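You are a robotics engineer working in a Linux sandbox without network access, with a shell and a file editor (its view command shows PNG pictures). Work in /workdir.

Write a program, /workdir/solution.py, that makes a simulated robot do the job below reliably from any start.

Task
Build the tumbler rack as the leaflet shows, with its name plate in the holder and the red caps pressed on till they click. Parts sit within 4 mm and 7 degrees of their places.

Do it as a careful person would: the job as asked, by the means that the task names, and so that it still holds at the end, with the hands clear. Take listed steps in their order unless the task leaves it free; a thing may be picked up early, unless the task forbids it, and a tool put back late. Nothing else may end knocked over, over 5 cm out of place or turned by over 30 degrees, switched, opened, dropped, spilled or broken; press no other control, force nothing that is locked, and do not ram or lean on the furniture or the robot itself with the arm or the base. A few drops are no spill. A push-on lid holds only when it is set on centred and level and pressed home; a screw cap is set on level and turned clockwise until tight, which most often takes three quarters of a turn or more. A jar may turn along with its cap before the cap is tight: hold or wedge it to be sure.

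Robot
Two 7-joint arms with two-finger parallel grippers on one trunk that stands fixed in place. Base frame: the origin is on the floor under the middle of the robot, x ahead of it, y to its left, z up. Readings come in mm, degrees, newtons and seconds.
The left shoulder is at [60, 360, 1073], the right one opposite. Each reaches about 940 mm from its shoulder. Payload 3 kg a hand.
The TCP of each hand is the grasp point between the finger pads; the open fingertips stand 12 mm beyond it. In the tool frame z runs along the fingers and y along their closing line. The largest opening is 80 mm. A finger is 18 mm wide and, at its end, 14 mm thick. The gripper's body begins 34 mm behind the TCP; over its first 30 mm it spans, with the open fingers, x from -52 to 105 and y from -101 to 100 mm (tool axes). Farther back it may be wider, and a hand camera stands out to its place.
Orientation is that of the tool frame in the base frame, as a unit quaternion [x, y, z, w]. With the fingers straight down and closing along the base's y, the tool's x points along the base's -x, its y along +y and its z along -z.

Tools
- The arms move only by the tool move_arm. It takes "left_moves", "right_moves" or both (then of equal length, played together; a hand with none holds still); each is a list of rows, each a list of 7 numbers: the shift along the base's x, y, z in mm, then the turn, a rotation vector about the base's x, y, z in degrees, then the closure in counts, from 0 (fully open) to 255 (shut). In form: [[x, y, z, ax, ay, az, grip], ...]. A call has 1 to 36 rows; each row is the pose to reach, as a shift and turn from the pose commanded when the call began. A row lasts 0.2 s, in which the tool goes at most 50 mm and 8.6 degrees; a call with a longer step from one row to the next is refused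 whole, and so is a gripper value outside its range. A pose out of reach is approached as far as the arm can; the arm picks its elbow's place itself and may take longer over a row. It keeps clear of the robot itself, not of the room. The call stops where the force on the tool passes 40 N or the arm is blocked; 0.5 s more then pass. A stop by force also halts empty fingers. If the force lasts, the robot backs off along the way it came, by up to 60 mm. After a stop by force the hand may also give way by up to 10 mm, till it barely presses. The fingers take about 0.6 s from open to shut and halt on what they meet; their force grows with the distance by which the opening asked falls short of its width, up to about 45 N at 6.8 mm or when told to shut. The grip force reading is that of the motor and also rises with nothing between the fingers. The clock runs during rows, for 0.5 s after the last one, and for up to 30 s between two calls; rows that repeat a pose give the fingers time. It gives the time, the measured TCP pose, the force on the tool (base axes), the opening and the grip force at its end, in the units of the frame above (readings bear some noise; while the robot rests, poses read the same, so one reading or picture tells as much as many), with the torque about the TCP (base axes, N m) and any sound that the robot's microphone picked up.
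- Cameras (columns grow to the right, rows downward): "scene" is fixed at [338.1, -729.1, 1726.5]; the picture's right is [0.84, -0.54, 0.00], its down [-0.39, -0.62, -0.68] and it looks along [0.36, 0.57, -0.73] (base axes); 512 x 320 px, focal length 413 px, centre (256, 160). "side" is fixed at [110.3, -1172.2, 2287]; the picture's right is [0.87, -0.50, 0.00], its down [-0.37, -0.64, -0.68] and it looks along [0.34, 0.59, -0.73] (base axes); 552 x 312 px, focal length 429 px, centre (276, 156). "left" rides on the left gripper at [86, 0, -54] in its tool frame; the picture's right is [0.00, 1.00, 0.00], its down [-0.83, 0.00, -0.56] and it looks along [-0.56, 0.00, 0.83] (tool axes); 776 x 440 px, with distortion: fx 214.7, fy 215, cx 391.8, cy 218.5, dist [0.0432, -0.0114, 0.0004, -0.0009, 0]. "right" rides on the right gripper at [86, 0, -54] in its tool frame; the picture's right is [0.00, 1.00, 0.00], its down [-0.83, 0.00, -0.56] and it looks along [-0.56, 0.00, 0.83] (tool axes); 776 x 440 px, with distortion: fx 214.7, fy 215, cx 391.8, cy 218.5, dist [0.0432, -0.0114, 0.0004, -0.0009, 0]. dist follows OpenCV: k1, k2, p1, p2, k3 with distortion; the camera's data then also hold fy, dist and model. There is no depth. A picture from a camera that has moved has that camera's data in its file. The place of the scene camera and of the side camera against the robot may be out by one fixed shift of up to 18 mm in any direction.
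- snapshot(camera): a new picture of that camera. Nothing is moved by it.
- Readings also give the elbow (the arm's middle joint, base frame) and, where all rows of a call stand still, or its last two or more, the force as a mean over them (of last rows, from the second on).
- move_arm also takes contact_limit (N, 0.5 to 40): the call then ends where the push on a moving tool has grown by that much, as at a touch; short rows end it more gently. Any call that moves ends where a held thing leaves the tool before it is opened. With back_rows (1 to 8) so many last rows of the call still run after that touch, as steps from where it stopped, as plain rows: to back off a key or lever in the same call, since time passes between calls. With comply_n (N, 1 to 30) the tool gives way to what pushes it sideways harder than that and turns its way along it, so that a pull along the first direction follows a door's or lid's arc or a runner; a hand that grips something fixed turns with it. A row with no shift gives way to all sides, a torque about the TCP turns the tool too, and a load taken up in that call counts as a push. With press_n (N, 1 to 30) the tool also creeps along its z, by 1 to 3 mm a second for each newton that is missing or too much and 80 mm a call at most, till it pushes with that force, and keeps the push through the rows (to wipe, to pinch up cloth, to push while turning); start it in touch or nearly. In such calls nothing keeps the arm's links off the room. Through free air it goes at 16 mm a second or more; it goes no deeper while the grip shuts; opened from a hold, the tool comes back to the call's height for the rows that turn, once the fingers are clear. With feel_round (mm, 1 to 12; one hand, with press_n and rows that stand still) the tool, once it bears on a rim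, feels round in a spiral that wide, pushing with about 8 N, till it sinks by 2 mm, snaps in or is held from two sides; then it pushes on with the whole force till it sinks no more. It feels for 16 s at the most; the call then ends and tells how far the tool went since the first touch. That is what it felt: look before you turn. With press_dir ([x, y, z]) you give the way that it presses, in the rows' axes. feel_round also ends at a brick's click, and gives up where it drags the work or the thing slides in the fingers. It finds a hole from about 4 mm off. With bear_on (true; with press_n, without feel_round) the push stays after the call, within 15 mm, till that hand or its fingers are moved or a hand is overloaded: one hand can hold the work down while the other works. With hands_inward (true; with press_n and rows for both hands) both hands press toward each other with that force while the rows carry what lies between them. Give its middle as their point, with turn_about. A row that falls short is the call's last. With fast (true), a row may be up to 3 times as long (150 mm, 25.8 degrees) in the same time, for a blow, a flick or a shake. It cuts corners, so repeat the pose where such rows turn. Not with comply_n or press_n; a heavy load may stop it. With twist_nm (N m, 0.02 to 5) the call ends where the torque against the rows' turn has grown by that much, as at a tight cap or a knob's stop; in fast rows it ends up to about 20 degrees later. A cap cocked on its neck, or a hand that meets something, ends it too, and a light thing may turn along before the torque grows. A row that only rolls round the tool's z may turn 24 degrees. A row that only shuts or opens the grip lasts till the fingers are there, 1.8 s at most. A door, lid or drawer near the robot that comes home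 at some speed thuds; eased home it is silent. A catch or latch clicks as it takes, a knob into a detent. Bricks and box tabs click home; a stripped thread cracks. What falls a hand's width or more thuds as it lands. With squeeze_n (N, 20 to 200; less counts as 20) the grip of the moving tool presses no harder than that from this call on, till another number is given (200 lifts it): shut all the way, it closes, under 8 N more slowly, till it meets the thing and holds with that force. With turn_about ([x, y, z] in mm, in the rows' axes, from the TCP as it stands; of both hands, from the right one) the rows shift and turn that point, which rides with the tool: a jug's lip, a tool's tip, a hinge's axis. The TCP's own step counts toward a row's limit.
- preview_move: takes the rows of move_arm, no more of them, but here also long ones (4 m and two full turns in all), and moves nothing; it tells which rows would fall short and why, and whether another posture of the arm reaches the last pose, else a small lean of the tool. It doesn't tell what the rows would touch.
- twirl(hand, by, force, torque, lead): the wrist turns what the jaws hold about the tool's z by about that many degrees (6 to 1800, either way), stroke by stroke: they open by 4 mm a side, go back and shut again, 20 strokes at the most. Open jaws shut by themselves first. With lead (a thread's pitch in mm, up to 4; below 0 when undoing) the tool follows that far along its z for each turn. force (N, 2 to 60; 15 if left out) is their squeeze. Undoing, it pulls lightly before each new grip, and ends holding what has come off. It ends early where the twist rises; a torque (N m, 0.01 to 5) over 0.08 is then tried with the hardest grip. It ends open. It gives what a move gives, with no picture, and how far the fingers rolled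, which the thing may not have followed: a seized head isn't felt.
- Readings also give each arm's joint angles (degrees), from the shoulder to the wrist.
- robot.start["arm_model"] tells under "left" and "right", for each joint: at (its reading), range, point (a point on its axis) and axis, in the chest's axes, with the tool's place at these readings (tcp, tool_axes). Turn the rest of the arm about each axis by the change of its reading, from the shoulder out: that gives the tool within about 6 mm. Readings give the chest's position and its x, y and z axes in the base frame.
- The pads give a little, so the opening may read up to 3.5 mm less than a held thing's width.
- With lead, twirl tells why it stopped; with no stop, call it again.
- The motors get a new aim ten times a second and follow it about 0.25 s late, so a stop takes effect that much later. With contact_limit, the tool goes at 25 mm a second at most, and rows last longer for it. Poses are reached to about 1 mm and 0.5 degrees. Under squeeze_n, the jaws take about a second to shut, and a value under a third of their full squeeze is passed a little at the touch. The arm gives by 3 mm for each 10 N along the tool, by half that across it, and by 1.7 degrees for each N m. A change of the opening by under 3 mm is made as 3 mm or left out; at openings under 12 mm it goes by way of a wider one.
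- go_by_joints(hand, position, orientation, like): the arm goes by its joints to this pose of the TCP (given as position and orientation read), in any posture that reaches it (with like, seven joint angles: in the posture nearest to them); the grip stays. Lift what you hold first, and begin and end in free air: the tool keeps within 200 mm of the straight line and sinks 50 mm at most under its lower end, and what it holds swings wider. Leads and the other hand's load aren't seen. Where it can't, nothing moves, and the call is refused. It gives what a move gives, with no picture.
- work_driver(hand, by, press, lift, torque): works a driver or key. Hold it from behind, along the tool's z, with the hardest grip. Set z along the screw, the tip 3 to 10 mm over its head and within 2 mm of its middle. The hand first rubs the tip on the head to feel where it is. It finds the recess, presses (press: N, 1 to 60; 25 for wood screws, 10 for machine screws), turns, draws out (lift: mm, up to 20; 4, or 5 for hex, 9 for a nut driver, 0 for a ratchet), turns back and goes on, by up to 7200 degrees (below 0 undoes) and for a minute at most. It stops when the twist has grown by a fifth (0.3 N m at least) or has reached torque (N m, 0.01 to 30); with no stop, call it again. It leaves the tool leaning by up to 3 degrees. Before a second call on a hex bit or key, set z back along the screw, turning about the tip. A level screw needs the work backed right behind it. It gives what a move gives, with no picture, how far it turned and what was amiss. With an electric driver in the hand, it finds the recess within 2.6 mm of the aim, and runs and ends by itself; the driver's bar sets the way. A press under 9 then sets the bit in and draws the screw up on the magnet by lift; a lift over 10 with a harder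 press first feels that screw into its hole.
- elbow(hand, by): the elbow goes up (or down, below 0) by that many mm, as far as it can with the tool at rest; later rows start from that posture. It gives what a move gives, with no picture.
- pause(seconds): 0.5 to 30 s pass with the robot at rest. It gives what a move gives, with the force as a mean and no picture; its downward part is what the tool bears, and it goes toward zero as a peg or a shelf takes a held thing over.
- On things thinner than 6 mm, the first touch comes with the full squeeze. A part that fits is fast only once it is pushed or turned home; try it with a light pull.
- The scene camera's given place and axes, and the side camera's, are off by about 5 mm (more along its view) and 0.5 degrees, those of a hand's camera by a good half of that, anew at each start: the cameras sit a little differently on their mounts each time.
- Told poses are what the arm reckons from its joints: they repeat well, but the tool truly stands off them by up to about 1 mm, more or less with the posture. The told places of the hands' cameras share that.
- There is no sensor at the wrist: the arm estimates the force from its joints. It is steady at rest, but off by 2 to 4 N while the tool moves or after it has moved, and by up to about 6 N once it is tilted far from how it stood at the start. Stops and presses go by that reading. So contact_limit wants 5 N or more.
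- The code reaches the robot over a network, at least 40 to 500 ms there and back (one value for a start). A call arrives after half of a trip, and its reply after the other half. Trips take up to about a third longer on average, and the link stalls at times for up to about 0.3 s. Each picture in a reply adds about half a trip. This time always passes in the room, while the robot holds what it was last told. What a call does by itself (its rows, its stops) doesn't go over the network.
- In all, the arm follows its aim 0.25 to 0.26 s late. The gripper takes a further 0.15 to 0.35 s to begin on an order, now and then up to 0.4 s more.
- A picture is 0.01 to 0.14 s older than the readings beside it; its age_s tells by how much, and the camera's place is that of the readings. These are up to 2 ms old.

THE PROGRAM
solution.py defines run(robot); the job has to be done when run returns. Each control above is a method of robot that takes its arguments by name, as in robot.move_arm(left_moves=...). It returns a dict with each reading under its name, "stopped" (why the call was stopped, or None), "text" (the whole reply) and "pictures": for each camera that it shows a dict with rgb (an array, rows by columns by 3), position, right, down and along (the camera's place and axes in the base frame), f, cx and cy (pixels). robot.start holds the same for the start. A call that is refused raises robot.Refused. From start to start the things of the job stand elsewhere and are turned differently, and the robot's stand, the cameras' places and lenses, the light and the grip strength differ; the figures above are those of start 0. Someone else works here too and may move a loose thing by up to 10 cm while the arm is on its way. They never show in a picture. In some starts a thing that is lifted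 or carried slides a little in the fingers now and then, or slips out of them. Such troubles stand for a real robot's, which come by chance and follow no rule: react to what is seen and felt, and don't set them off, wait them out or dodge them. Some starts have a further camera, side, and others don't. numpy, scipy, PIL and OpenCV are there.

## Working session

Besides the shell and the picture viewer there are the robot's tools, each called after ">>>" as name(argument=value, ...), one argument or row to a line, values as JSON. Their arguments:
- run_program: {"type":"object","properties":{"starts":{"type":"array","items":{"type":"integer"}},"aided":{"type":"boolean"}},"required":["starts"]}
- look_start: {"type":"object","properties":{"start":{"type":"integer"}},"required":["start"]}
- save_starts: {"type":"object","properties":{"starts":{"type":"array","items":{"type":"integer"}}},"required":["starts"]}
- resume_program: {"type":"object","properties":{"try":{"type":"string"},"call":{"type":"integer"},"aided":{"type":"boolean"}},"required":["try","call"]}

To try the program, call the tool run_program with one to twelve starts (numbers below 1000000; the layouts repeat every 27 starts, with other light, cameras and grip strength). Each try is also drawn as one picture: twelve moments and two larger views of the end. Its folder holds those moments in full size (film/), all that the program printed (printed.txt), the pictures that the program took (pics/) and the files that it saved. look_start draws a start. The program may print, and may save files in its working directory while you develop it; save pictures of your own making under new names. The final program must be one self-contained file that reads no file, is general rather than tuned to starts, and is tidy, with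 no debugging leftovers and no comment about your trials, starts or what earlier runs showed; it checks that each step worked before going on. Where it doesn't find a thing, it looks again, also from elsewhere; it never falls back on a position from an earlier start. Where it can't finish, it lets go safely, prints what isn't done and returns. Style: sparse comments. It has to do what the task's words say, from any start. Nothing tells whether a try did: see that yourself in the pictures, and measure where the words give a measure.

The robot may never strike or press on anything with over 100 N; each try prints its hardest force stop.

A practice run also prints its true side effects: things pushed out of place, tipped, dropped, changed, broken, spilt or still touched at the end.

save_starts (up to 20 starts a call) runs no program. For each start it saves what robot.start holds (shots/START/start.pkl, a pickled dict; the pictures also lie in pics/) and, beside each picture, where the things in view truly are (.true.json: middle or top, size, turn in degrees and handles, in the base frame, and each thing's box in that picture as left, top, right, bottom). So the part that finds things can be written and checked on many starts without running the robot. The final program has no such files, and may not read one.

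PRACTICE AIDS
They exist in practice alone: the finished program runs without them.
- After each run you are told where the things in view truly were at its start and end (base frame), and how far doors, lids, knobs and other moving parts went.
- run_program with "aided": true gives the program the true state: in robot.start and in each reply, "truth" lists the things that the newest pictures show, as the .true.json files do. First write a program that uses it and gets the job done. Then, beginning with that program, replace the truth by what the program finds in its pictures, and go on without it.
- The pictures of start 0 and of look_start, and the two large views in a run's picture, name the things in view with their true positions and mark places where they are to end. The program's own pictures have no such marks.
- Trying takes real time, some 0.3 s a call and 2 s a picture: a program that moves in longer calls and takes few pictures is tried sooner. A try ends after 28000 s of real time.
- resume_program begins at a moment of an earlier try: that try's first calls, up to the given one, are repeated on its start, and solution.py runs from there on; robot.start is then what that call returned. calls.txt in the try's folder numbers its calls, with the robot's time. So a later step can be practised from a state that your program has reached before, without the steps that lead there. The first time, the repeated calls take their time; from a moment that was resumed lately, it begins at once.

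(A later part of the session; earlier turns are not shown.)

```bash
cd /workdir && cat src/30*.py src/40*.py
```

```text
# ---------------------------------------------------------------- pictures

COLOURS = {"tan": (40, 22, 0.13, 0.62), "red": (2, 13, 0.3, 1), "green": (135, 35, 0.25, 1),
           "yellow": (47, 14, 0.5, 1), "blue": (220, 25, 0.3, 1)}  # hue, its spread, least and most saturation
MOUNT = shift(86, 0, -54) @ turn(Y * -34.16) @ turn(Z * 90)


def finger_boxes(gap):
    half = gap / 2
    return join(box(-w, w, s * half, s * (half + thick), z0, z1) for s in (-1, 1)
                for w, thick, z0, z1 in ((9, 12, 0, 12.3), (9, 14, -8, 0), (10, 17, -13, -8), (10.5, 26.5, -36, -13)))


@functools.cache
def hand_boxes(gap):
    return join([finger_boxes(gap), box(-18, 18, -102, 102, -52, -34), box(-26, 26, -104, 104, -126, -52),
                 box(-53, -26, -20, 20, -88, -46.5), box(26, 80, -10, 10, -98, -66),
                 placed(MOUNT, box(-22, 22, -13, 13, -25, -2)), box(-46, 46, -46, 46, -260, -100)])


class View:
    def __init__(self, picture, camera, screens=NO_BOXES):
        self.picture, self.camera, self.screens = picture, camera, screens
        self.rgb = cv2.GaussianBlur(np.asarray(picture["rgb"], np.float32), (0, 0), 0.6)

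    def hsv(self):
        high, low = self.rgb.max(-1), self.rgb.min(-1)
        grey = self.rgb[(high < 235) & (high > 70) & (high - low < 0.2 * high)]
        cast = np.median(grey / grey.mean(-1, keepdims=True), 0) if len(grey) else 1
        return cv2.cvtColor(np.float32(self.rgb / cast / 255), cv2.COLOR_RGB2HSV).transpose(2, 0, 1)

    def mask(self, colour):
        hue, saturation, value = self.hsv
        if colour == "ink":
            paper = cv2.morphologyEx(value, cv2.MORPH_CLOSE, np.ones((9, 9)))
            return (cv2.blur(value, (3, 3)) < 0.87 * paper) & (paper > 0.25) & (cv2.blur(saturation, (7, 7)) < 0.18)
        middle, spread, least, most = COLOURS[colour]
        return (abs(wrap(hue - middle)) < spread) & (saturation > least) & (saturation <= most) & (value > 0.06)

    def rays(self):
        """Unit rays in the camera's frame, one for each block of 2 x 2 pixels."""
        picture = self.picture
        lens = np.array([[picture["f"], 0, picture["cx"]], [0, picture["fy"], picture["cy"]], [0, 0, 1.0]])
        pixels = np.mgrid[1:self.rgb.shape[0]:2, 1:self.rgb.shape[1]:2][::-1].reshape(2, -1).T.astype(float)
        flat = cv2.undistortPoints(pixels[:, None].copy(), lens, np.array(picture["dist"]))[:, 0]
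        return unit(np.c_[flat, np.ones(len(flat))])

    def distances(self, boxes):
        """Per pixel, the distance to the nearest of the boxes."""
        rows, columns = self.rgb.shape[:2]
        free = free_sight(self.eye, self.rays @ self.camera[:3, :3].T, boxes).reshape(rows // 2, -1)
        return cv2.resize(free, (columns, rows), interpolation=cv2.INTER_NEAREST)

    @property
    def eye(self):
        return self.camera[:3, 3]

    def project(self, points):
        """Pixels of the points, and which of them lie in the picture."""
        local = (points - self.eye) @ self.camera[:3, :3]
        depth = np.maximum(local[..., 2], 1e-3)
        x, y = np.clip(local[..., 0] / depth, -3, 3), np.clip(local[..., 1] / depth, -3, 3)
        k1, k2, p1, p2, k3 = self.picture["dist"]
        r2 = x * x + y * y
        bulge = 1 + r2 * (k1 + r2 * (k2 + r2 * k3))
        u = self.picture["f"] * (x * bulge + 2 * p1 * x * y + p2 * (r2 + 2 * x * x))
        v = self.picture["fy"] * (y * bulge + p1 * (r2 + 2 * y * y) + 2 * p2 * x * y)
        u, v = u + self.picture["cx"] - 0.5, v + self.picture["cy"] - 0.5
        rows, columns = self.rgb.shape[:2]
        return np.stack([u, v], -1), (depth > 10) & (r2 < 3.6) & (u > 4) & (u < columns - 5) & (v > 4) & (v < rows - 5)

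    def sees(self, points, screens=NO_BOXES):
        pixels, clear = self.project(points)
        clear[clear] = ~hidden(points[clear], self.eye, join([self.screens, screens]))
        return pixels, clear


def sample(image, pixels):
    flat = pixels.reshape(-1, 2).astype(np.float32)
    padded = np.resize(flat, (-(-max(len(flat), 1) // 512), 512, 2))
    values = cv2.remap(image, padded, None, cv2.INTER_LINEAR, borderMode=cv2.BORDER_REPLICATE)
    return values.reshape(-1, *image.shape[2:])[:len(flat)].reshape(*pixels.shape[:-1], *image.shape[2:])


def visible_edges(view, shape, pose, screens):
    edges = placed_edges(pose, shape.edges)
    sight = unit(view.eye - edges[:, :3])
    first, second = (sight * edges[:, 6:9]).sum(1), (sight * edges[:, 9:12]).sum(1)
    index = np.nonzero((np.maximum(first, second) > 0.05) & view.project(edges[:, :3])[1]
                       & (np.abs((sight * edges[:, 3:6]).sum(1)) < 0.97))[0]
    lifted = edges[index, :3] + 0.5 * (edges[index, 6:9] + edges[index, 9:12])
    return index[~hidden(lifted, view.eye, join([view.screens, screens, placed(pose, shape.boxes)]))]


class Trace:
    """The picture's edges that lie near the edges of a shape."""

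    def __init__(self, view, shape, pose, index, reach):
        edges = placed_edges(pose, shape.edges[index])
        self.view, self.index, self.points = view, index, shape.edges[index, :3]
        self.pixels = view.project(edges[:, :3])[0]
        along = unit(view.project(edges[:, :3] + 0.2 * edges[:, 3:6])[0] - self.pixels)
        self.normals = np.c_[-along[:, 1], along[:, 0]]
        inward = view.project(edges[:, :3] - 0.2 * edges[:, 9:12])[0] - self.pixels
        self.normals *= np.where((inward * self.normals).sum(1) < 0, -1, 1)[:, None]
        offsets = np.arange(-2 * reach - 2, 2 * reach + 3) / 2
        profile = sample(view.rgb, self.pixels[:, None] + offsets[:, None] * self.normals[:, None])
        change = profile[:, 2:] - profile[:, :-2]
        slope = np.where(edges[:, 12:] != 0, edges[:, 12:] * change.mean(-1), norm(change) / 3 ** 0.5)
        before, here, after = slope[:, :-2], slope[:, 1:-1], slope[:, 2:]
        peak = (here > before) & (here >= after) & (here > 3) & (here > 0.25 * here.max(1, keepdims=True, initial=0))
        self.found = np.where(peak, offsets[2:-2] + 0.25 * (after - before) / np.maximum(2 * here - before - after, 1e-6), 1e3)
        self.strength = np.clip(here / 10, 0, 1)

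    def misses(self, pose):
        """Per sample: how far the nearest edge lies from it in pixels, and how plain that edge is."""
        now = ((self.view.project(apply(pose, self.points))[0] - self.pixels) * self.normals).sum(1)
        best = np.abs(self.found - now[:, None]).argmin(1)
        rows = np.arange(len(best))
        return self.found[rows, best] - now, self.strength[rows, best]

    def slopes(self, pose, pivot):
        points = apply(pose, self.points)
        pixels = self.view.project(points[:, None] + np.vstack([np.zeros(3), 0.1 * np.eye(3)]))[0]
        by_shift = ((pixels[:, 1:] - pixels[:, :1]) * self.normals[:, None]).sum(-1) / 0.1
        return np.hstack([by_shift, np.radians(np.cross(points - pivot, by_shift))])


class Fit:
    """Fits a shape's edges to pictures; slack is the doubt on the guess along and about the frame's axes."""

    def __init__(self, shape, guess, views, slack, screens=NO_BOXES, reaches=(5, 3, 2), frame=None, play=0.3):
        frame = shift(*guess[:3, 3]) if frame is None else frame
        axes = np.kron(np.eye(2), frame[:3, :3])
        prior = np.diag(1 / np.r_[slack, np.full(3 * len(views), play)] ** 2)
        state, pose, normal = np.zeros(len(prior)), guess, prior
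        for reach in reaches:
            traces = [Trace(v, shape, pose, visible_edges(v, shape, pose, screens), reach) for v in views]
            for width in (0.7 * reach, 0.5 * reach, 0.35 * reach, 0.25 * reach):
                normal, pull = prior.copy(), -prior @ state
                for k, trace in enumerate(traces):
                    own = np.r_[0:6, 6 + 3 * k:9 + 3 * k]
                    seen = moved(pose, state[own[6:]])
                    miss, strength = trace.misses(seen)
                    slopes = trace.slopes(seen, frame[:3, 3] + axes[:3, :3] @ state[:3])
                    slopes = np.hstack([slopes @ axes, slopes[:, :3]])
                    weight = strength / (1 + (miss / width) ** 2) ** 2 / max(width, 1.0) ** 2
                    normal[np.ix_(own, own)] += slopes.T @ (slopes * weight[:, None])
                    pull[own] += slopes.T @ (weight * miss)
                state += np.linalg.solve(normal, pull)
                pose = moved(frame, axes @ state[:6]) @ inv(frame) @ guess
        self.pose, self.traces, self.state = pose, traces, state
        self.doubt = np.sqrt(np.diag(np.linalg.inv(normal))[:6])
        hits = [trace.misses(moved(pose, state[6 + 3 * k:9 + 3 * k])) for k, trace in enumerate(traces)]
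        hits = [np.minimum(1, 2 * strength) * np.exp(-(miss / 0.9) ** 2) for miss, strength in hits]
        self.scores = [h.sum() / max(len(h), 12) for h in hits]
        self.count = sum(len(h) for h in hits)
        self.score = sum(h.sum() for h in hits) / max(self.count, 20)


# ---------------------------------------------------------------- finding things

def lattice(low, high, step):
    return np.stack(np.meshgrid(*[np.arange(a, b + 0.01, step) for a, b in zip(low, high)], indexing="ij"), -1)


def best_fit(fits):
    return max(fits, key=lambda fit: fit.score)


def polished(shape, fit_from, guesses, ways=range(6)):
    """The best fit from the guesses, jolted along and about the shape's axes while that betters it."""
    half = shape.high - shape.middle
    jolts = np.diag(np.r_[5, 5, 5, np.degrees(5 / np.maximum(np.roll(half, 1), np.roll(half, 2)))])[list(ways)]
    best = best_fit(map(fit_from, guesses))
    for _ in range(5):
        middle = best.pose @ shift(*shape.middle)
        new = best_fit(fit_from(middle @ moved(np.eye(4), jolt) @ shift(*-shape.middle)) for jolt in [*jolts, *-jolts])
        if new.score < best.score + 0.005:
            break
        best = new
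    return best


def match_pattern(views, measure, height, pattern, radius, yaws, across):
    """Poses on the table, best first, at which pattern(x, y) matches a measure of the pictures at a height."""
    points = lattice((440, across[0], TABLE + height), (1020, across[1], TABLE + height), 2.0)[:, :, 0]
    image = 0
    for view in views:
        pixels, clear = view.sees(points)
        image = image + measure(view, pixels) * clear
    local = lattice((-radius, -radius, 0), (radius, radius, 0), 2.0)[:, :, 0]
    found = []
    for yaw in yaws:
        x, y, _ = apply(turn(Z * -yaw), local).transpose(2, 0, 1)
        match = cv2.filter2D(np.float32(image), -1, np.float32(pattern(x, y)), borderType=cv2.BORDER_CONSTANT)
        peaks = np.argwhere(match == ndimage.maximum_filter(match, 7))
        for at in map(tuple, peaks[np.argsort(-match[tuple(peaks.T)])[:6]]):
            found.append((match[at], upright(*points[at][:2], TABLE, yaw)))
    return [pose for _, pose in sorted(found, key=lambda f: -f[0])]


def contrast(view, pixels):
    light = np.log(sample(view.rgb, pixels).mean(-1) + 15)
    return np.clip(light - cv2.GaussianBlur(light, (0, 0), 5), -0.25, 0.25)


def whiteness(view, pixels):
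    """From -1 for dark grey to 1 for the table's white; 0 for colours."""
    saturation, value = (sample(channel, pixels) for channel in view.hsv[1:])
    return np.clip(6 * (value / np.percentile(view.hsv[2], 92) - 0.72), -1, 1) * (saturation < 0.17)


def find_floor(view, shape=FLOOR, yaw=0.0):
    """Seeks the floor's grid all over one picture; its turn is found within 45 degrees of yaw."""
    def bars(x, y):
        waves = np.maximum(np.cos(x * 2 * np.pi / GRID), np.cos(y * 2 * np.pi / GRID))
        return (waves - 0.4) * (np.maximum(abs(x), abs(y)) < 108)

    def best_of(guesses):
        return best_fit(Fit(shape, guess, [view], (5, 5, 4, 0.5, 0.5, 2), reaches=(3, 2, 2)) for guess in guesses)

    best = best_of(match_pattern([view], contrast, FLOOR_TOP, bars, 156, yaw + np.arange(-45, 45, 1.5), (-340, 340))[:6])
    for _ in range(3):
        best = best_of([best.pose @ shift(i * GRID, j * GRID) for i in (0, -1, 1) for j in (0, -1, 1)])
    return best


def find_mat(views, across, screens):
    def dark_patch(x, y):
        out = np.maximum(abs(x) - MAT.high[0], abs(y) - MAT.high[1])
        return np.sign(out) * (abs(out) < 14)

    guess = match_pattern(views, whiteness, MAT_TOP, dark_patch, 220, np.arange(-16, 17), across)[0]
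    return polished(MAT, lambda pose: Fit(MAT, pose, views, (4, 4, 0.1, 0.01, 0.01, 2), screens, (4, 2)),
                    [guess @ shift(y=y) for y in (-12, -6, 0, 6, 12)], (0, 1, 5))


def find_table_corner(views, across):
    """The table's front right corner."""
    def corner(x, y):
        within = np.minimum(x, y)
        return np.sign(within) * (abs(within) < 20)

    return match_pattern(views, whiteness, 0, corner, 250, [0], across)[0][:2, 3]


def grid_seen(view, floor):
    """The pixels of the floor's grid, and those at which its holes do show."""
    holes = np.zeros(view.rgb.shape[:2], np.float32)
    for x, y in itertools.product(np.arange(-4.5, 5) * GRID, repeat=2):
        pixels, within = view.project(apply(floor, [(*at, FLOOR_TOP) for at in square(GRID / 2 - 3, x, y)]))
        if within.all():
            cv2.fillConvexPoly(holes, np.int32(pixels.round()), 1)

    def near(image):
        return cv2.GaussianBlur(image, (0, 0), 4)

    dark, light = near(holes) - holes, view.hsv[2] - near(view.hsv[2])
    grid = cv2.morphologyEx(holes, cv2.MORPH_CLOSE, np.ones((13, 13))) > 0
    return grid, grid & (near(dark * light) > 0.4 * np.sqrt(near(dark ** 2) * near(light ** 2)))


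def evidence(view, colour, floor, same, screens):
    """Per pixel: whether it speaks for or against a further thing of that colour, and up to what distance."""
    mask = view.mask(colour)
    image = np.where(mask, view.distances(grown(same, 1)) > 2000, -1.5)
    image[(view.rgb.min(-1) > 250) & ndimage.binary_closing(mask, iterations=5) & ~mask] = 0
    if colour == FLOOR.colour:
        grid, bare = grid_seen(view, floor)
        image[(view.distances(placed(floor, grown(FLOOR.boxes, 1))) < 2000) & ~grid] = 0
        image[bare] = -1
    return np.dstack([cv2.GaussianBlur(np.float32(image), (0, 0), 1.2), view.distances(join([view.screens, screens])) + 6])


def likely_poses(shape, views, images, space, level):
    """Lists of poses (standing, lying, leaning) in which the shape lies within its colour in all the pictures."""
    def votes(points, least=-2):
        total = 0
        for view, image in zip(views, images):
            pixels, within = view.project(points)
            vote, limit = np.moveaxis(sample(image, pixels), -1, 0)
            total = total + np.maximum(vote, least) * within * (norm(points - view.eye) < limit)
        return total

    def rate(poses):
        return votes(probes @ poses[:, :3, :3].transpose(0, 2, 1) + poses[:, None, :3, 3], -2 * (weights > 0)) @ weights

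    def scattered(points, rolls):
        poses = np.tile(np.eye(4), (len(rolls), 1, 1))
        poses[:, :3, :3] = Rotation.from_euler("xz", np.c_[rolls, random.uniform(0, 360, len(rolls))], True).as_matrix()
        poses[:, :3, 3] = random.choice(points[np.argsort(-votes(points))[:len(rolls) // 5]], len(rolls))
        return poses[np.argsort(-rate(poses))]

    def refined(pose, stiffness):
        up = pose[2, :3]
        for size in np.geomspace(max(4, radius / 10), 0.7, 14):
            tries = np.tile(pose, (120, 1, 1))
            spins = Rotation.from_rotvec(random.normal(0, size, (119, 3)) / arms)
            tries[1:, :3, :3] = pose[:3, :3] @ spins.as_matrix()
            tries[1:, :3, 3] += random.normal(0, size, (119, 3))
            rates = rate(tries) - stiffness * norm(tries[:, 2, :3] - up)
            pose = tries[rates.argmax()]
        return rates.max(), pose @ shift(*-centre)

    random = np.random.default_rng(0)
    centre, radius = (shape.skin.min(0) + shape.skin.max(0)) / 2, norm(shape.size) / 2
    probes, arms = np.vstack([shape.skin, shape.halo]) - centre, np.sqrt(radius ** 2 - shape.size ** 2 / 4)
    weights = np.array([sign / len(points) for sign, points in ((1, shape.skin), (-1, shape.halo)) for _ in points])
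    feet = space[space[:, 2] == TABLE]
    feet[:, 2] = level(feet)
    count = 20000 if shape in PANELS else 8000
    for points, rolls, stiffness in ((feet + Z * centre[2], np.zeros(count), 0.5),
                                     (feet + Z * (centre[1] + shape.high[1]), np.full(count, 90), 0.5),
                                     (space, random.uniform(0, 360, count), 0)):
        poses, found = scattered(points, rolls), []
        while len(poses) and len(found) < (4 if stiffness else 8):
            found.append(refined(poses[0], stiffness))
            poses = poses[norm(poses[:, :3, 3] - poses[0, :3, 3]) > 28]
        yield [pose for rating, pose in sorted(found, key=lambda f: -f[0]) if rating > 0.2]


def rested(shape, pose, level):
    """The nearest pose in which the shape rests flat on what is under it."""
    axes = np.vstack([pose[:3, :3].T, -pose[:3, :3].T])
    up = axes[axes[:, 2].argmax()]
    flat = moved(pose @ shift(*shape.middle), np.r_[0, 0, 0, unit(np.cross(up, Z)) * np.degrees(np.arccos(min(up[2], 1)))])
    height = level(flat[:3, 3])
    flat = flat @ shift(*-shape.middle)
    return shift(z=height - apply(flat, corners(shape.boxes))[:, 2].min()) @ flat


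def either_end(shape, pose):
    ends = [pose] if shape in (CAP, PLATE) else [pose, pose @ shape.swung(X * 180, Z * (58 if shape is POST else 39))]
    return [end for end in ends if shape is not POST or tilt_of(end) < 165]


def variants(shape, pose, level):
    """Poses that the colour alone does not tell from this one."""
    if shape is CAP:
        level_pose = shift(*apply(pose, CAP.middle) - CAP.middle)
        return [pose] + [level_pose @ CAP.swung([*lean, 0]) for lean in [(0, 0), *circle(20, 6)]]
    if shape is PLATE:
        return [pose @ PLATE.swung(X * roll, PLATE.skin.mean(0)) for roll in range(0, 360, 12)]
    ends = either_end(shape, pose)
    if shape is POST:
        return [p @ turn(Z * yaw) for end in ends for p in (end, rested(shape, end, level)) for yaw in range(0, 80, 22)]
    return [end @ shift(x) for end in ends for x in (-14, -7, 0, 7, 14)]


def right_way_up(pose, views):
    """A cap's rims look the same either way up; the hole in its underside tells."""
    if tilt_of(pose) > 90:
        pose = pose @ CAP.swung(X * 180, Z * 6)
    points = [(x, y, 12) for x, y in [*circle(3, 8), *circle(10, 8)]]
    hole = 0.0
    for view in views:
        pixels, clear = view.sees(apply(pose, points))
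        light = sample(view.hsv[2], pixels)
        facing = max(0, unit(view.eye - pose[:3, 3]) @ pose[:3, 2]) ** 2 * clear.all()
        hole += facing * np.sign(0.85 * np.sort(light[8:])[1] - light[:8].min())
    return pose @ CAP.swung(X * 180, Z * 6) if hole > 0 else pose


def fit_loose(shape, guesses, views, screens, level):
    """Fits a loose part, as resting flat unless a leaning pose suits the pictures clearly better."""
    def fit_from(pose, slack=(3, 3, 3, 8, 8, 8)):
        return Fit(shape, pose, views, slack, screens, (4, 2), shift(*apply(pose, shape.middle)))

    flat = polished(shape, lambda pose: fit_from(rested(shape, pose, level), (4, 4, 1, 0.5, 0.5, 8)), guesses)
    leaning = polished(shape, fit_from, [*guesses, flat.pose]) if flat.score < 0.8 else flat
    return leaning if leaning.score > flat.score + 0.1 else flat


def clamped(shape, held, gap):
    """The nearest pose in the tool's frame that pads at this gap allow."""
    if abs(held[1, 2]) > 0.7:
        return held
    pinch = apply(inv(held), (0, 0, 0))
    across = held[1, :3].copy()
    across[2] = 0
    widths = (shape.high - shape.low)[:2]
    flat = np.argmax(abs(across))
    if shape is not CAP and abs(gap - widths[flat]) < 1.5:
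        across[1 - flat] = 0
    across = unit(across)
    spin = Rotation.align_vectors([Y], [held[:3, :3] @ across])[0].as_rotvec(degrees=True)
    return shift(y=pinch @ across) @ turn(spin) @ held


def fit_held(shape, held, tool, gap, views, screens, play=0.3):
    """Fits a part in the fingers, where it may have slid or swung."""
    def fit_from(pose):
        return Fit(shape, tool @ clamped(shape, inv(tool) @ pose, gap), views, (4, 0.7, 4, twist, 6, twist), screens,
                   frame=tool, play=play)

    twist = 4 if shape is POST and gap > 29.5 or abs(held[1, 2]) > 0.7 else 0.8
    return polished(shape, fit_from, [raised(tool @ turn(Y * swing) @ held, -sag)
                                      for sag in range(0, 30, 7) for swing in (0, -12, 12)], (0, 1, 2, 4) if shape in PANELS else range(6))


def coloured(shape, pose, views, screens):
    """The share of the shape's visible skin that shows its colour."""
    if shape.colour not in COLOURS:
        return 0.5
    seen = [(view, *view.sees(apply(pose, shape.skin), screens)) for view in views]
    shown = np.concatenate([sample(np.float32(view.mask(shape.colour)), pixels)[clear] for view, pixels, clear in seen])
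    return shown.sum() / max(len(shown), 1)


def is_there(shape, fit, views, screens):
    return fit.score > 0.38 and fit.score + coloured(shape, fit.pose, views, screens) > 1.1


def calibrate(sightings):
    """The cameras' mounts, the floor's pose and the misfit, from (hand, tool pose, floor as its camera saw it)."""
    def unpack(x):
        return {hand: moved(MOUNT, x[6 * k:6 * k + 6]) for k, hand in enumerate(HANDS)}, upright(*x[12:])

    def misses(x):
        mounts, floor = unpack(x)
        steps = [step_between(floor, tool @ mounts[hand] @ seen) / [0.8, 0.8, 0.8, 0.15, 0.15, 0.15]
                 for hand, tool, seen in sightings]
        return np.r_[np.ravel(steps), x[:12] / np.tile([3, 3, 3, 0.4, 0.4, 0.4], 2), (x[14] - TABLE) / 0.5]

    first = sightings[0][1] @ MOUNT @ sightings[0][2]
    result = least_squares(misses, np.r_[np.zeros(12), first[:3, 3], yaw_of(first)], loss="soft_l1", f_scale=2)
    LOG('calib', result.x, abs(result.fun[:6 * len(sightings)]).max())  # DEV
    return *unpack(result.x), abs(result.fun[:6 * len(sightings)]).max()
```

```bash
cd /workdir && cat src/50*.py src/60*.py
```

```text
# ---------------------------------------------------------------- arms

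SHOULDER = {hand: np.array([60.0, 360.0 * side, 1073.0]) for hand, side in SIDE.items()}
FULL_STRETCH = 719.3
OPEN = 80.0


def wrist_of(hand, tool):
    axis = tool[:3, 2]
    behind = tool[:3, 3] - 207 * axis
    toward = SHOULDER[hand] - behind
    return behind + 88 * unit(toward - axis * (toward @ axis))


def spare_reach(hand, tool):
    return FULL_STRETCH - norm(wrist_of(hand, tool) - SHOULDER[hand])


def elbow_of(hand, wrist):
    span = SHOULDER[hand] - wrist
    return wrist + 0.55 * span + Z * np.sqrt(max(0.0, 393 ** 2 - (0.55 * norm(span)) ** 2))


def wrist_angles(hand, tool):
    """Estimates of the forearm's twist and of the tool's roll, each from the middle of its range."""
    forearm = unit(tool[:3, 3] - 207 * tool[:3, 2] + 90 * Z - elbow_of(hand, wrist_of(hand, tool)))
    toward, under = -forearm @ tool[:3, :3], unit(forearm * forearm[2] - Z)
    twist = np.arccos(np.clip(tool[:3, 2] @ under / max(norm(toward[:2]), 1e-6), -1, 1))
    return np.degrees(twist), wrap(SIDE[hand] * np.degrees(np.arctan2(toward[1], toward[0])) + 45)


def arm_boxes(hand, tool):
    """Rough boxes round the wrist and the forearm."""
    wrist, behind = wrist_of(hand, tool), tool[:3, 3] - 207 * tool[:3, 2]
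    boxes = []
    for a, b, half in ((behind, wrist, 46), (wrist, elbow_of(hand, wrist), 50)):
        along = unit(b - a)
        across = unit(np.cross(along, Z + 1e-3))
        boxes.append([(a + b) / 2, along, across, np.cross(along, across), [norm(b - a) / 2 + 35, half + 20, half]])
    return np.array(boxes)


def lean_and_heading(hand, tool):
    """Splits a tool's turn; the heading is counted the way round that the wrist can go."""
    lean = unit(np.cross(-Z, tool[:3, 2])) * np.degrees(np.arccos(np.clip(-tool[2, 2], -1, 1)))
    out = tool[:3, 3] - SHOULDER[hand]
    easy = np.degrees(np.arctan2(out[1], out[0])) - 45 * SIDE[hand]
    about = easy + SIDE[hand] * wrist_angles(hand, tool)[1]
    return np.r_[lean, about + wrap(yaw_of(turn(-lean) @ tool) + 180 - about)]


def way(hand, poses, stride=45.0, twist=8.0):
    """Evenly spaced poses along the legs between the given ones, without the first."""
    steps = []
    for a, b in zip(poses, poses[1:]):
        start, end = (np.r_[pose[:3, 3], lean_and_heading(hand, pose)] for pose in (a, b))
        change = end - start
        count = int(max(norm(change[:3]) / stride, (norm(change[3:6]) + abs(change[6])) / twist)) + 1
        for k in range(1, count + 1):
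            at = start + change * k / count
            steps.append(shift(*at[:3]) @ turn(at[3:6]) @ tool_at((0, 0, 0), at[6]))
    return steps


def halting(hand, poses, stride=45.0):
    """Like way, with a halt at each pose so that no corner is cut."""
    legs = [way(hand, leg, stride) for leg in zip(poses, poses[1:]) if not close_to(*leg, 0.5, 0.5)]
    return [pose for leg in legs for pose in leg + leg[-1:]]


class Arms:
    def __init__(self, robot):
        self.robot, self.reading = robot, robot.start
        self.aim = {hand: self.tool(hand) for hand in HANDS}
        self.opening = {hand: OPEN for hand in HANDS}
        self.heard = ""

    def tool(self, hand):
        pose = shift(*self.reading[hand + "_position"])
        pose[:3, :3] = Rotation.from_quat(self.reading[hand + "_orientation"]).as_matrix()
        return pose

    def gap(self, hand):
        return self.reading[hand + "_finger_gap"]

    def force(self, hand):
        return np.array(self.reading[hand + "_force"])

    def boxes(self, hand):
        return join([placed(self.tool(hand), hand_boxes(self.gap(hand))), arm_boxes(hand, self.tool(hand))])

    def rows(self, hand, poses):
        counts = int(round(255 * (1 - self.opening[hand] / OPEN)))
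        return [[*map(float, step_between(self.aim[hand], pose)), counts] for pose in poses]

    def call(self, control, **arguments):
        try:
            self.reading = getattr(self.robot, control)(**arguments)
        except self.robot.Refused as refusal:
            raise Setback(f"a move was refused ({refusal})") from refusal
        self.heard += self.reading["text"]

    def play(self, poses, **options):
        """Runs the poses given for each hand; returns why it stopped early, or None."""
        length = max(len(p) for p in poses.values())
        poses = {hand: p + p[-1:] * (length - len(p)) for hand, p in poses.items()}
        for first in range(0, length, 36):
            batch = {hand: p[first:first + 36] for hand, p in poses.items()}
            self.call("move_arm", **{hand + "_moves": self.rows(hand, p) for hand, p in batch.items()}, **options)
            stopped = self.reading["stopped"]
            LOG.move(self, batch, options)  # DEV
            for hand, p in batch.items():
                lag = step_between(p[-1], self.tool(hand))
                lost = stopped or norm(lag[:3]) > 2.5 or norm(lag[3:]) > 1.2
                self.aim[hand] = moved(p[-1], lag * (1.0 if lost else 0.3))
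            if stopped:
                return stopped
        return None

    def move(self, hand, *poses, stride=45.0, **options):
        return self.play({hand: way(hand, [self.aim[hand], *poses], stride)}, **options)

    def move_exactly(self, hand, *poses, **options):
        """Moves on from where the tool is read to be, which takes out its standing lag."""
        self.aim[hand] = self.tool(hand)
        return self.move(hand, *poses, **options)

    def move_both(self, poses):
        return self.play({hand: way(hand, [self.aim[hand], *p]) for hand, p in poses.items()})

    def nudge(self, hand, step, **options):
        return self.move(hand, moved(self.aim[hand], np.asarray(step, float)), **options)

    def grip(self, hand, opening):
        self.opening[hand] = float(np.clip(opening, 0, OPEN))
        self.play({hand: [self.aim[hand]]})

    def unwind(self, hand):
        """Brings a twisted arm back to its easy posture; the tool ends where it is."""
        if abs(np.array(self.reading[hand + "_joint angles"])[[2, 4]]).max() > 55:
            with contextlib.suppress(Setback):
                self.call("go_by_joints", hand=hand, position=self.reading[hand + "_position"],
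                          orientation=self.reading[hand + "_orientation"], like=[0, -5, 0, 135, 0, 50, 0])
            self.aim[hand] = self.tool(hand)
            LOG('  unwound', hand, self.reading[hand + "_joint angles"])  # DEV

    def can_follow(self, hand, poses):
        steps = way(hand, [self.aim[hand], *poses], 250, 40)
        try:
            text = self.robot.preview_move(**{hand + "_moves": self.rows(hand, steps)})["text"]
        except self.robot.Refused as refusal:
            LOG('  refused', refusal)  # DEV
            return False
        if "short" in text: LOG('  preview', len(steps), text[:600])  # DEV
        return "short" not in text


# ---------------------------------------------------------------- what is where

class Part:
    def __init__(self, shape, pose):
        self.shape, self.pose = shape, pose

    @property
    def boxes(self):
        return placed(self.pose, self.shape.boxes)

    @property
    def middle(self):
        return apply(self.pose, self.shape.middle)


class Seat(Part):
    """A part's place in the floor's frame; depth is the way from its first touch to home."""

    def __init__(self, shape, depth, x, y, z, yaw=0.0):
        super().__init__(shape, upright(x, y, z, yaw))
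        self.depth, self.filled, self.tries = depth, False, 0

    def misfit(self, pose):
        return norm(apply(pose, self.shape.middle) - self.middle) + np.radians(tilt_of(pose)) * self.shape.high[0] / 2

    def holds(self, pose):
        """Whether a part so posed is at least partly in this seat."""
        off = pose[:3, 3] - self.pose[:3, 3]
        return norm(off[:2]) < 8 and -4 < off[2] < self.depth and tilt_of(pose) < 20


def rack_seats():
    foot = FLOOR_TOP - TENON
    return ([Seat(PLATE, TENON, -142, 0, foot, 90)]
            + [Seat(POST, TENON, x, y, foot) for x, y in square(POST_PITCH)]
            + [Seat(WALL, 80, x, y, FLOOR_TOP, 90 * bool(x)) for x, y in fourfold([(POST_PITCH, 0)])]
            + [Seat(LOWER, 79, x, 0, FLOOR_TOP, 90) for x in (-NOTCH, NOTCH)]
            + [Seat(UPPER, 79, 0, y, FLOOR_TOP) for y in (-NOTCH, NOTCH)]
            + [Seat(CAP, PEG_TOP - POST_TOP, x, y, foot + POST_TOP) for x, y in square(POST_PITCH)])


# What stands on the mats, in a mat's frame, and the furniture, from the table's front right corner.
PANEL_SLOTS = [shift(0, 31 * (k - 3.5), MAT_TOP) for k in range(8)]
PLATE_SLOT = upright(-90, 0, MAT_TOP, 90)
COMBS = join(box(x - 9, x + 9, -117, 117, 0, 28) for x in (-74, 74))
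NESTS = join([box(77, 103, y - 13, y + 13, 0, 26.5) for y in (-93, -31, 31, 93)] + [box(-98, -82, -26, 26, 0, 22)])
LAUNDRY = box(290, 590, -330, -25, 0, 150)
FURNITURE = join([box(275, 600, -200, 23, 0, 86), box(330, 560, -200, -60, 0, 180), box(30, 520, 1010, 1250, 0, 50),
                  placed(shift(x=412) @ turn(Y * 30), box(0, 10, 280, 800, 0, 330))])


class Scene:
    def __init__(self, arms):
        self.arms = arms
        self.mounts = dict.fromkeys(HANDS, MOUNT)
        self.seats, self.loose, self.mats = rack_seats(), [], {}
        self.floor = self.corner = None
        self.ground = self.fixtures = NO_BOXES

    def look(self, hand):
        picture = self.arms.robot.snapshot(camera=hand)["pictures"][hand]
        tool = self.arms.tool(hand)
        fingers = placed(tool, grown(hand_boxes(self.arms.gap(hand) + 4)[:10], 2))
        view = View(picture, tool @ self.mounts[hand], join([fingers, self.arms.boxes(OTHER[hand])]))
        view.hand, view.tool = hand, tool
        LOG.view(view, self)  # DEV
        return view

    def level(self, points):
        def over(pose, shape):
            return (abs(apply(inv(pose), points)[..., :2]) < shape.high[:2]).all(-1)

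        return TABLE + np.maximum(FLOOR_TOP * over(self.floor, FLOOR), sum(MAT_TOP * over(m, MAT) for m in self.mats.values()))

    def rack(self):
        """The floor with the parts that sit on it."""
        parts = [seat for seat in self.seats if seat.filled]
        return Shape("rack", "tan", [FLOOR.edges, HOLDER.edges] + [placed_edges(p.pose, p.shape.edges) for p in parts],
                     [FLOOR.boxes] + [p.boxes for p in parts])

    def rack_boxes(self):
        return placed(self.floor, join([FLOOR.boxes] + [seat.boxes for seat in self.seats if seat.filled]))

    def work_place(self):
        """Where the floor is best built on: squared up, as near as it is borne, and between the mats."""
        pose = upright(0, 0, self.floor[2, 3], 90 * round(yaw_of(self.floor) / 90))
        outline = apply(pose, corners(FLOOR.boxes))
        right = apply(self.mats["right"], corners(MAT.boxes))[:, 1].max() - outline[:, 1].min() + 14
        left = apply(self.mats["left"], corners(MAT.boxes))[:, 1].min() - outline[:, 1].max() - 14
        x = self.corner[0, 3] + 12 - min(apply(pose, seat.middle)[0] for seat in self.seats)
        return shift(x, np.clip(0, right, left) if right < left else (right + left) / 2) @ pose

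    def parts(self, without=None):
        seated = [Part(s.shape, self.floor @ s.pose) for s in self.seats if s.filled and s is not without]
        return [Part(FLOOR, self.floor)] + seated + [part for part in self.loose if part is not without]

    def screens(self, without=None):
        return join([self.fixtures] + [part.boxes for part in self.parts(without)])

    def open_seats(self, shape):
        return [seat for seat in self.seats if seat.shape is shape and not seat.filled]

    def at_hand(self, shape):
        return [part for part in self.loose if part.shape is shape]

    def missing(self, shape):
        return len(self.open_seats(shape)) - len(self.at_hand(shape))

    def map_table(self, views):
        """Finds the floor, the mats and the table's corner, and sets the cameras right by the floor."""
        fits = [(view, find_floor(view)) for view in views]
        fits = [(view, fit.pose) for view, fit in fits if fit.score > 0.68 and fit.count > 300]
        if any(sum(view.hand == hand for view, _ in fits) < 2 for hand in HANDS):
            raise Setback("the rack floor is not found")
        fits = [(view, pose @ turn(Z * 90 * round(wrap(yaw_of(fits[0][1]) - yaw_of(pose)) / 90))) for view, pose in fits]
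        sides = [turn(Z * yaw) for yaw in (0, 90, 180, 270)]
        scores = [sum(Fit(HOLDER, pose @ side, [view], (0.5, 0.5, 0.5, 0.1, 0.1, 0.1), reaches=(2,)).score ** 2
                      for view, pose in fits) for side in sides]
        LOG('holder', np.array(scores))  # DEV
        side = sides[int(np.argmax(scores))]
        self.mounts, self.floor, misfit = calibrate([(v.hand, v.tool, inv(v.camera) @ pose @ side) for v, pose in fits])
        if misfit > 6 or max(scores) < 1.3 * sorted(scores)[-2]:
            raise Setback("the pictures of the rack floor do not agree")
        for view in views:
            view.camera = view.tool @ self.mounts[view.hand]
        for hand, side in SIDE.items():
            fit = find_mat(views, sorted((0, 640 * side)), placed(self.floor, FLOOR.boxes))
            LOG('mat', fit.pose, fit.score)  # DEV
            if fit.score < 0.3:
                raise Setback(f"the {hand} mat is not found")
            self.mats[hand] = fit.pose
        self.corner = shift(*find_table_corner(views, self.mats["right"][1, 3] - [400, 140]), TABLE)
        self.ground = join([placed(self.corner, box(0, 800, 0, 1250, -60, 0))]
                           + [placed(mat, MAT.boxes) for mat in self.mats.values()])
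        self.fixtures = join(map(placed, (self.mats["left"], self.mats["right"], self.corner), (COMBS, NESTS, FURNITURE)))

    def has_room(self, shape, pose, slack):
        return clearance(placed(pose, shape.boxes), join([self.ground] + [part.boxes for part in self.parts()])) > -slack

    def accept(self, shape, fit, views, least=0.5):
        """Notes a fitted part as loose or as sitting in a seat, if the fit is to be believed."""
        part = Part(shape, right_way_up(fit.pose, views) if shape is CAP else fit.pose)
        seats = [seat for seat in self.open_seats(shape) if seat.holds(inv(self.floor) @ part.pose)]
        good = (fit.score > least and fit.count > 30 and is_there(shape, fit, views, self.screens())
                and bool(seats or self.has_room(shape, fit.pose, 4)))
        LOG('  found' if good else '  not', shape.name, part.pose, fit.score, fit.count, coloured(shape, fit.pose, views, self.screens()), len(seats))  # DEV
        if good and seats and shape is not CAP and seats[0].misfit(inv(self.floor) @ part.pose) < 3:
            seats[0].filled = True
        elif good:
            self.loose.append(part)
        return good

    def find_in_stands(self, views):
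        views = {hand: sorted(views, key=lambda view: norm(view.eye - mat[:3, 3]))[:3] for hand, mat in self.mats.items()}
        slots = [self.mats["left"] @ slot for slot in PANEL_SLOTS]
        for slot in slots:
            others = join(placed(other, WALL.boxes) for other in slots if other is not slot)
            shape = max(PANELS, key=lambda s: coloured(s, slot, views["left"], others))
            if self.missing(shape) > 0 and self.has_room(shape, slot, 1):
                fit = polished(shape, lambda pose: Fit(shape, pose, views["left"], (4, 3, 1, 1, 0.5, 2), others, (3, 2)),
                               [slot], (0, 1))
                self.accept(shape, fit, views["left"], 0.38)
        if self.missing(PLATE) > 0:
            guesses = [self.mats["right"] @ PLATE_SLOT @ shift(y=y) for y in (-3, 0, 3)]
            self.accept(PLATE, fit_loose(PLATE, guesses, views["right"], self.screens(), self.level), views["right"])

    def find_scattered(self, shape, views, around, radius):
        space = apply(self.corner, lattice((0, 0, 0), (470, 1120, 130), 5.0).reshape(-1, 3))
        space = space[norm(space[:, :2] - around[:2]) < radius]
        space = space[~inside(space, grown(placed(self.corner, FURNITURE), [8, 8, 50]))]
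        while self.missing(shape) > 0:
            alike = {PLATE: self.fixtures, CAP: placed(self.corner, LAUNDRY)}.get(shape, NO_BOXES)
            same = join([alike] + [part.boxes for part in self.parts() if part.shape is shape])
            screens = self.screens()
            images = [evidence(view, shape.colour, self.floor, same, screens) for view in views]
            poses = [pose for group in likely_poses(shape, views, images, space, self.level)
                     for pose in [p for p in group if self.has_room(shape, p, 10 + shape.size[2] / 2)
                                  and coloured(shape, p, views, screens) > 0.4][:2]]
            fits = [best_fit(Fit(shape, guess, views, (4, 4, 4, 4, 4, 8), screens, (4, 2))
                             for guess in variants(shape, pose, self.level)) for pose in poses]
            fits = sorted((fit for fit in fits if fit.count > 30 and self.has_room(shape, fit.pose, 8)), key=lambda fit: -fit.score)
            finals = (best_fit(fit_loose(shape, [end], views, screens, self.level) for end in either_end(shape, fit.pose))
                      for fit in fits[:3])
            if not any(self.accept(shape, fit, views) for fit in finals):
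                return

    def forget_absent(self, views):
        for part in list(self.loose):
            screens = self.screens(part)
            seen = sum(view.sees(apply(part.pose, part.shape.skin), screens)[1].mean() for view in views)
            if seen > 0.5 and coloured(part.shape, part.pose, views, screens) < 0.25:
                LOG('  forget', part.shape.name, part.pose)  # DEV
                self.loose.remove(part)

    def register(self, view, point, screens=NO_BOXES):
        """The floor's pose as this picture has it, most exact near the point."""
        rack = self.rack()
        screens = join([screens] + [part.boxes for part in self.loose])

        def fit_from(pose):
            return Fit(rack, pose, [view], (3, 3, 1.5, 0.2, 0.2, 1), screens, frame=shift(*point))

        fit = fit_from(self.floor)
        if fit.count < 25:
            LOG('  register blind')  # DEV
            return self.floor
        if fit.score < 0.6:
            found = find_floor(view, rack, yaw_of(self.floor)).pose
            fit = polished(rack, fit_from, [fit.pose, upright(*found[:2, 3], TABLE, yaw_of(found))], (0, 1, 5))
        LOG('  register', view.hand, fit.score, fit.count, step_between(self.floor, fit.pose))  # DEV
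        if fit.score < 0.5:
            raise Setback("the rack is not seen")
        at = apply(inv(fit.pose), point)
        self.floor = upright(*point[:2], TABLE, yaw_of(fit.pose)) @ shift(*-at[:2])
        return fit.pose

    def align(self, view, point, screens=NO_BOXES):
        """Sets a picture's camera right by the rack."""
        seen = self.register(view, point, screens)
        view.camera = self.floor @ inv(seen) @ view.camera
        return view

    def confirm(self, view, part):
        """Measures a loose part anew, or forgets it if it is no longer there."""
        screens = self.screens(part)
        lean = 0.7 if norm(step_between(part.pose, rested(part.shape, part.pose, self.level))) < 4 else 2

        def fit_from(pose):
            return Fit(part.shape, pose, [view], (2.5, 2.5, 1, lean, lean, 4), screens, frame=shift(*part.middle))

        fit = best_fit(fit_from(shift(*off) @ part.pose) for off in [(0, 0), *circle(3, 4)])
        LOG('  confirm', part.shape.name, fit.score, fit.count, coloured(part.shape, fit.pose, [view], screens), step_between(part.pose, fit.pose))  # DEV
        if not is_there(part.shape, fit, [view], screens):
            self.loose.remove(part)
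            raise Setback(f"the {part.shape.name} is no longer where it was")
        part.pose = fit.pose

    def inspect(self, views, seat):
        """The part as it sits at a seat, and by how much it is out of place; None if there is none."""
        shape, screens = seat.shape, self.screens(seat)
        home = self.floor @ seat.pose
        fit = polished(shape, lambda pose: Fit(shape, pose, views, (1, 1, 3, 2, 2, 2), screens, (4, 2), pose),
                       [shift(z=z) @ home for z in np.arange(0, seat.depth + 5, 5)], (2, 3, 4))
        off = step_between(home @ shift(*shape.middle), fit.pose @ shift(*shape.middle))  # DEV
        LOG('  inspect', shape.name, fit.score, fit.count, coloured(shape, fit.pose, views, screens), off)  # DEV
        if is_there(shape, fit, views, screens):
            return Part(shape, fit.pose), seat.misfit(inv(self.floor) @ fit.pose)
        return None, np.inf
```

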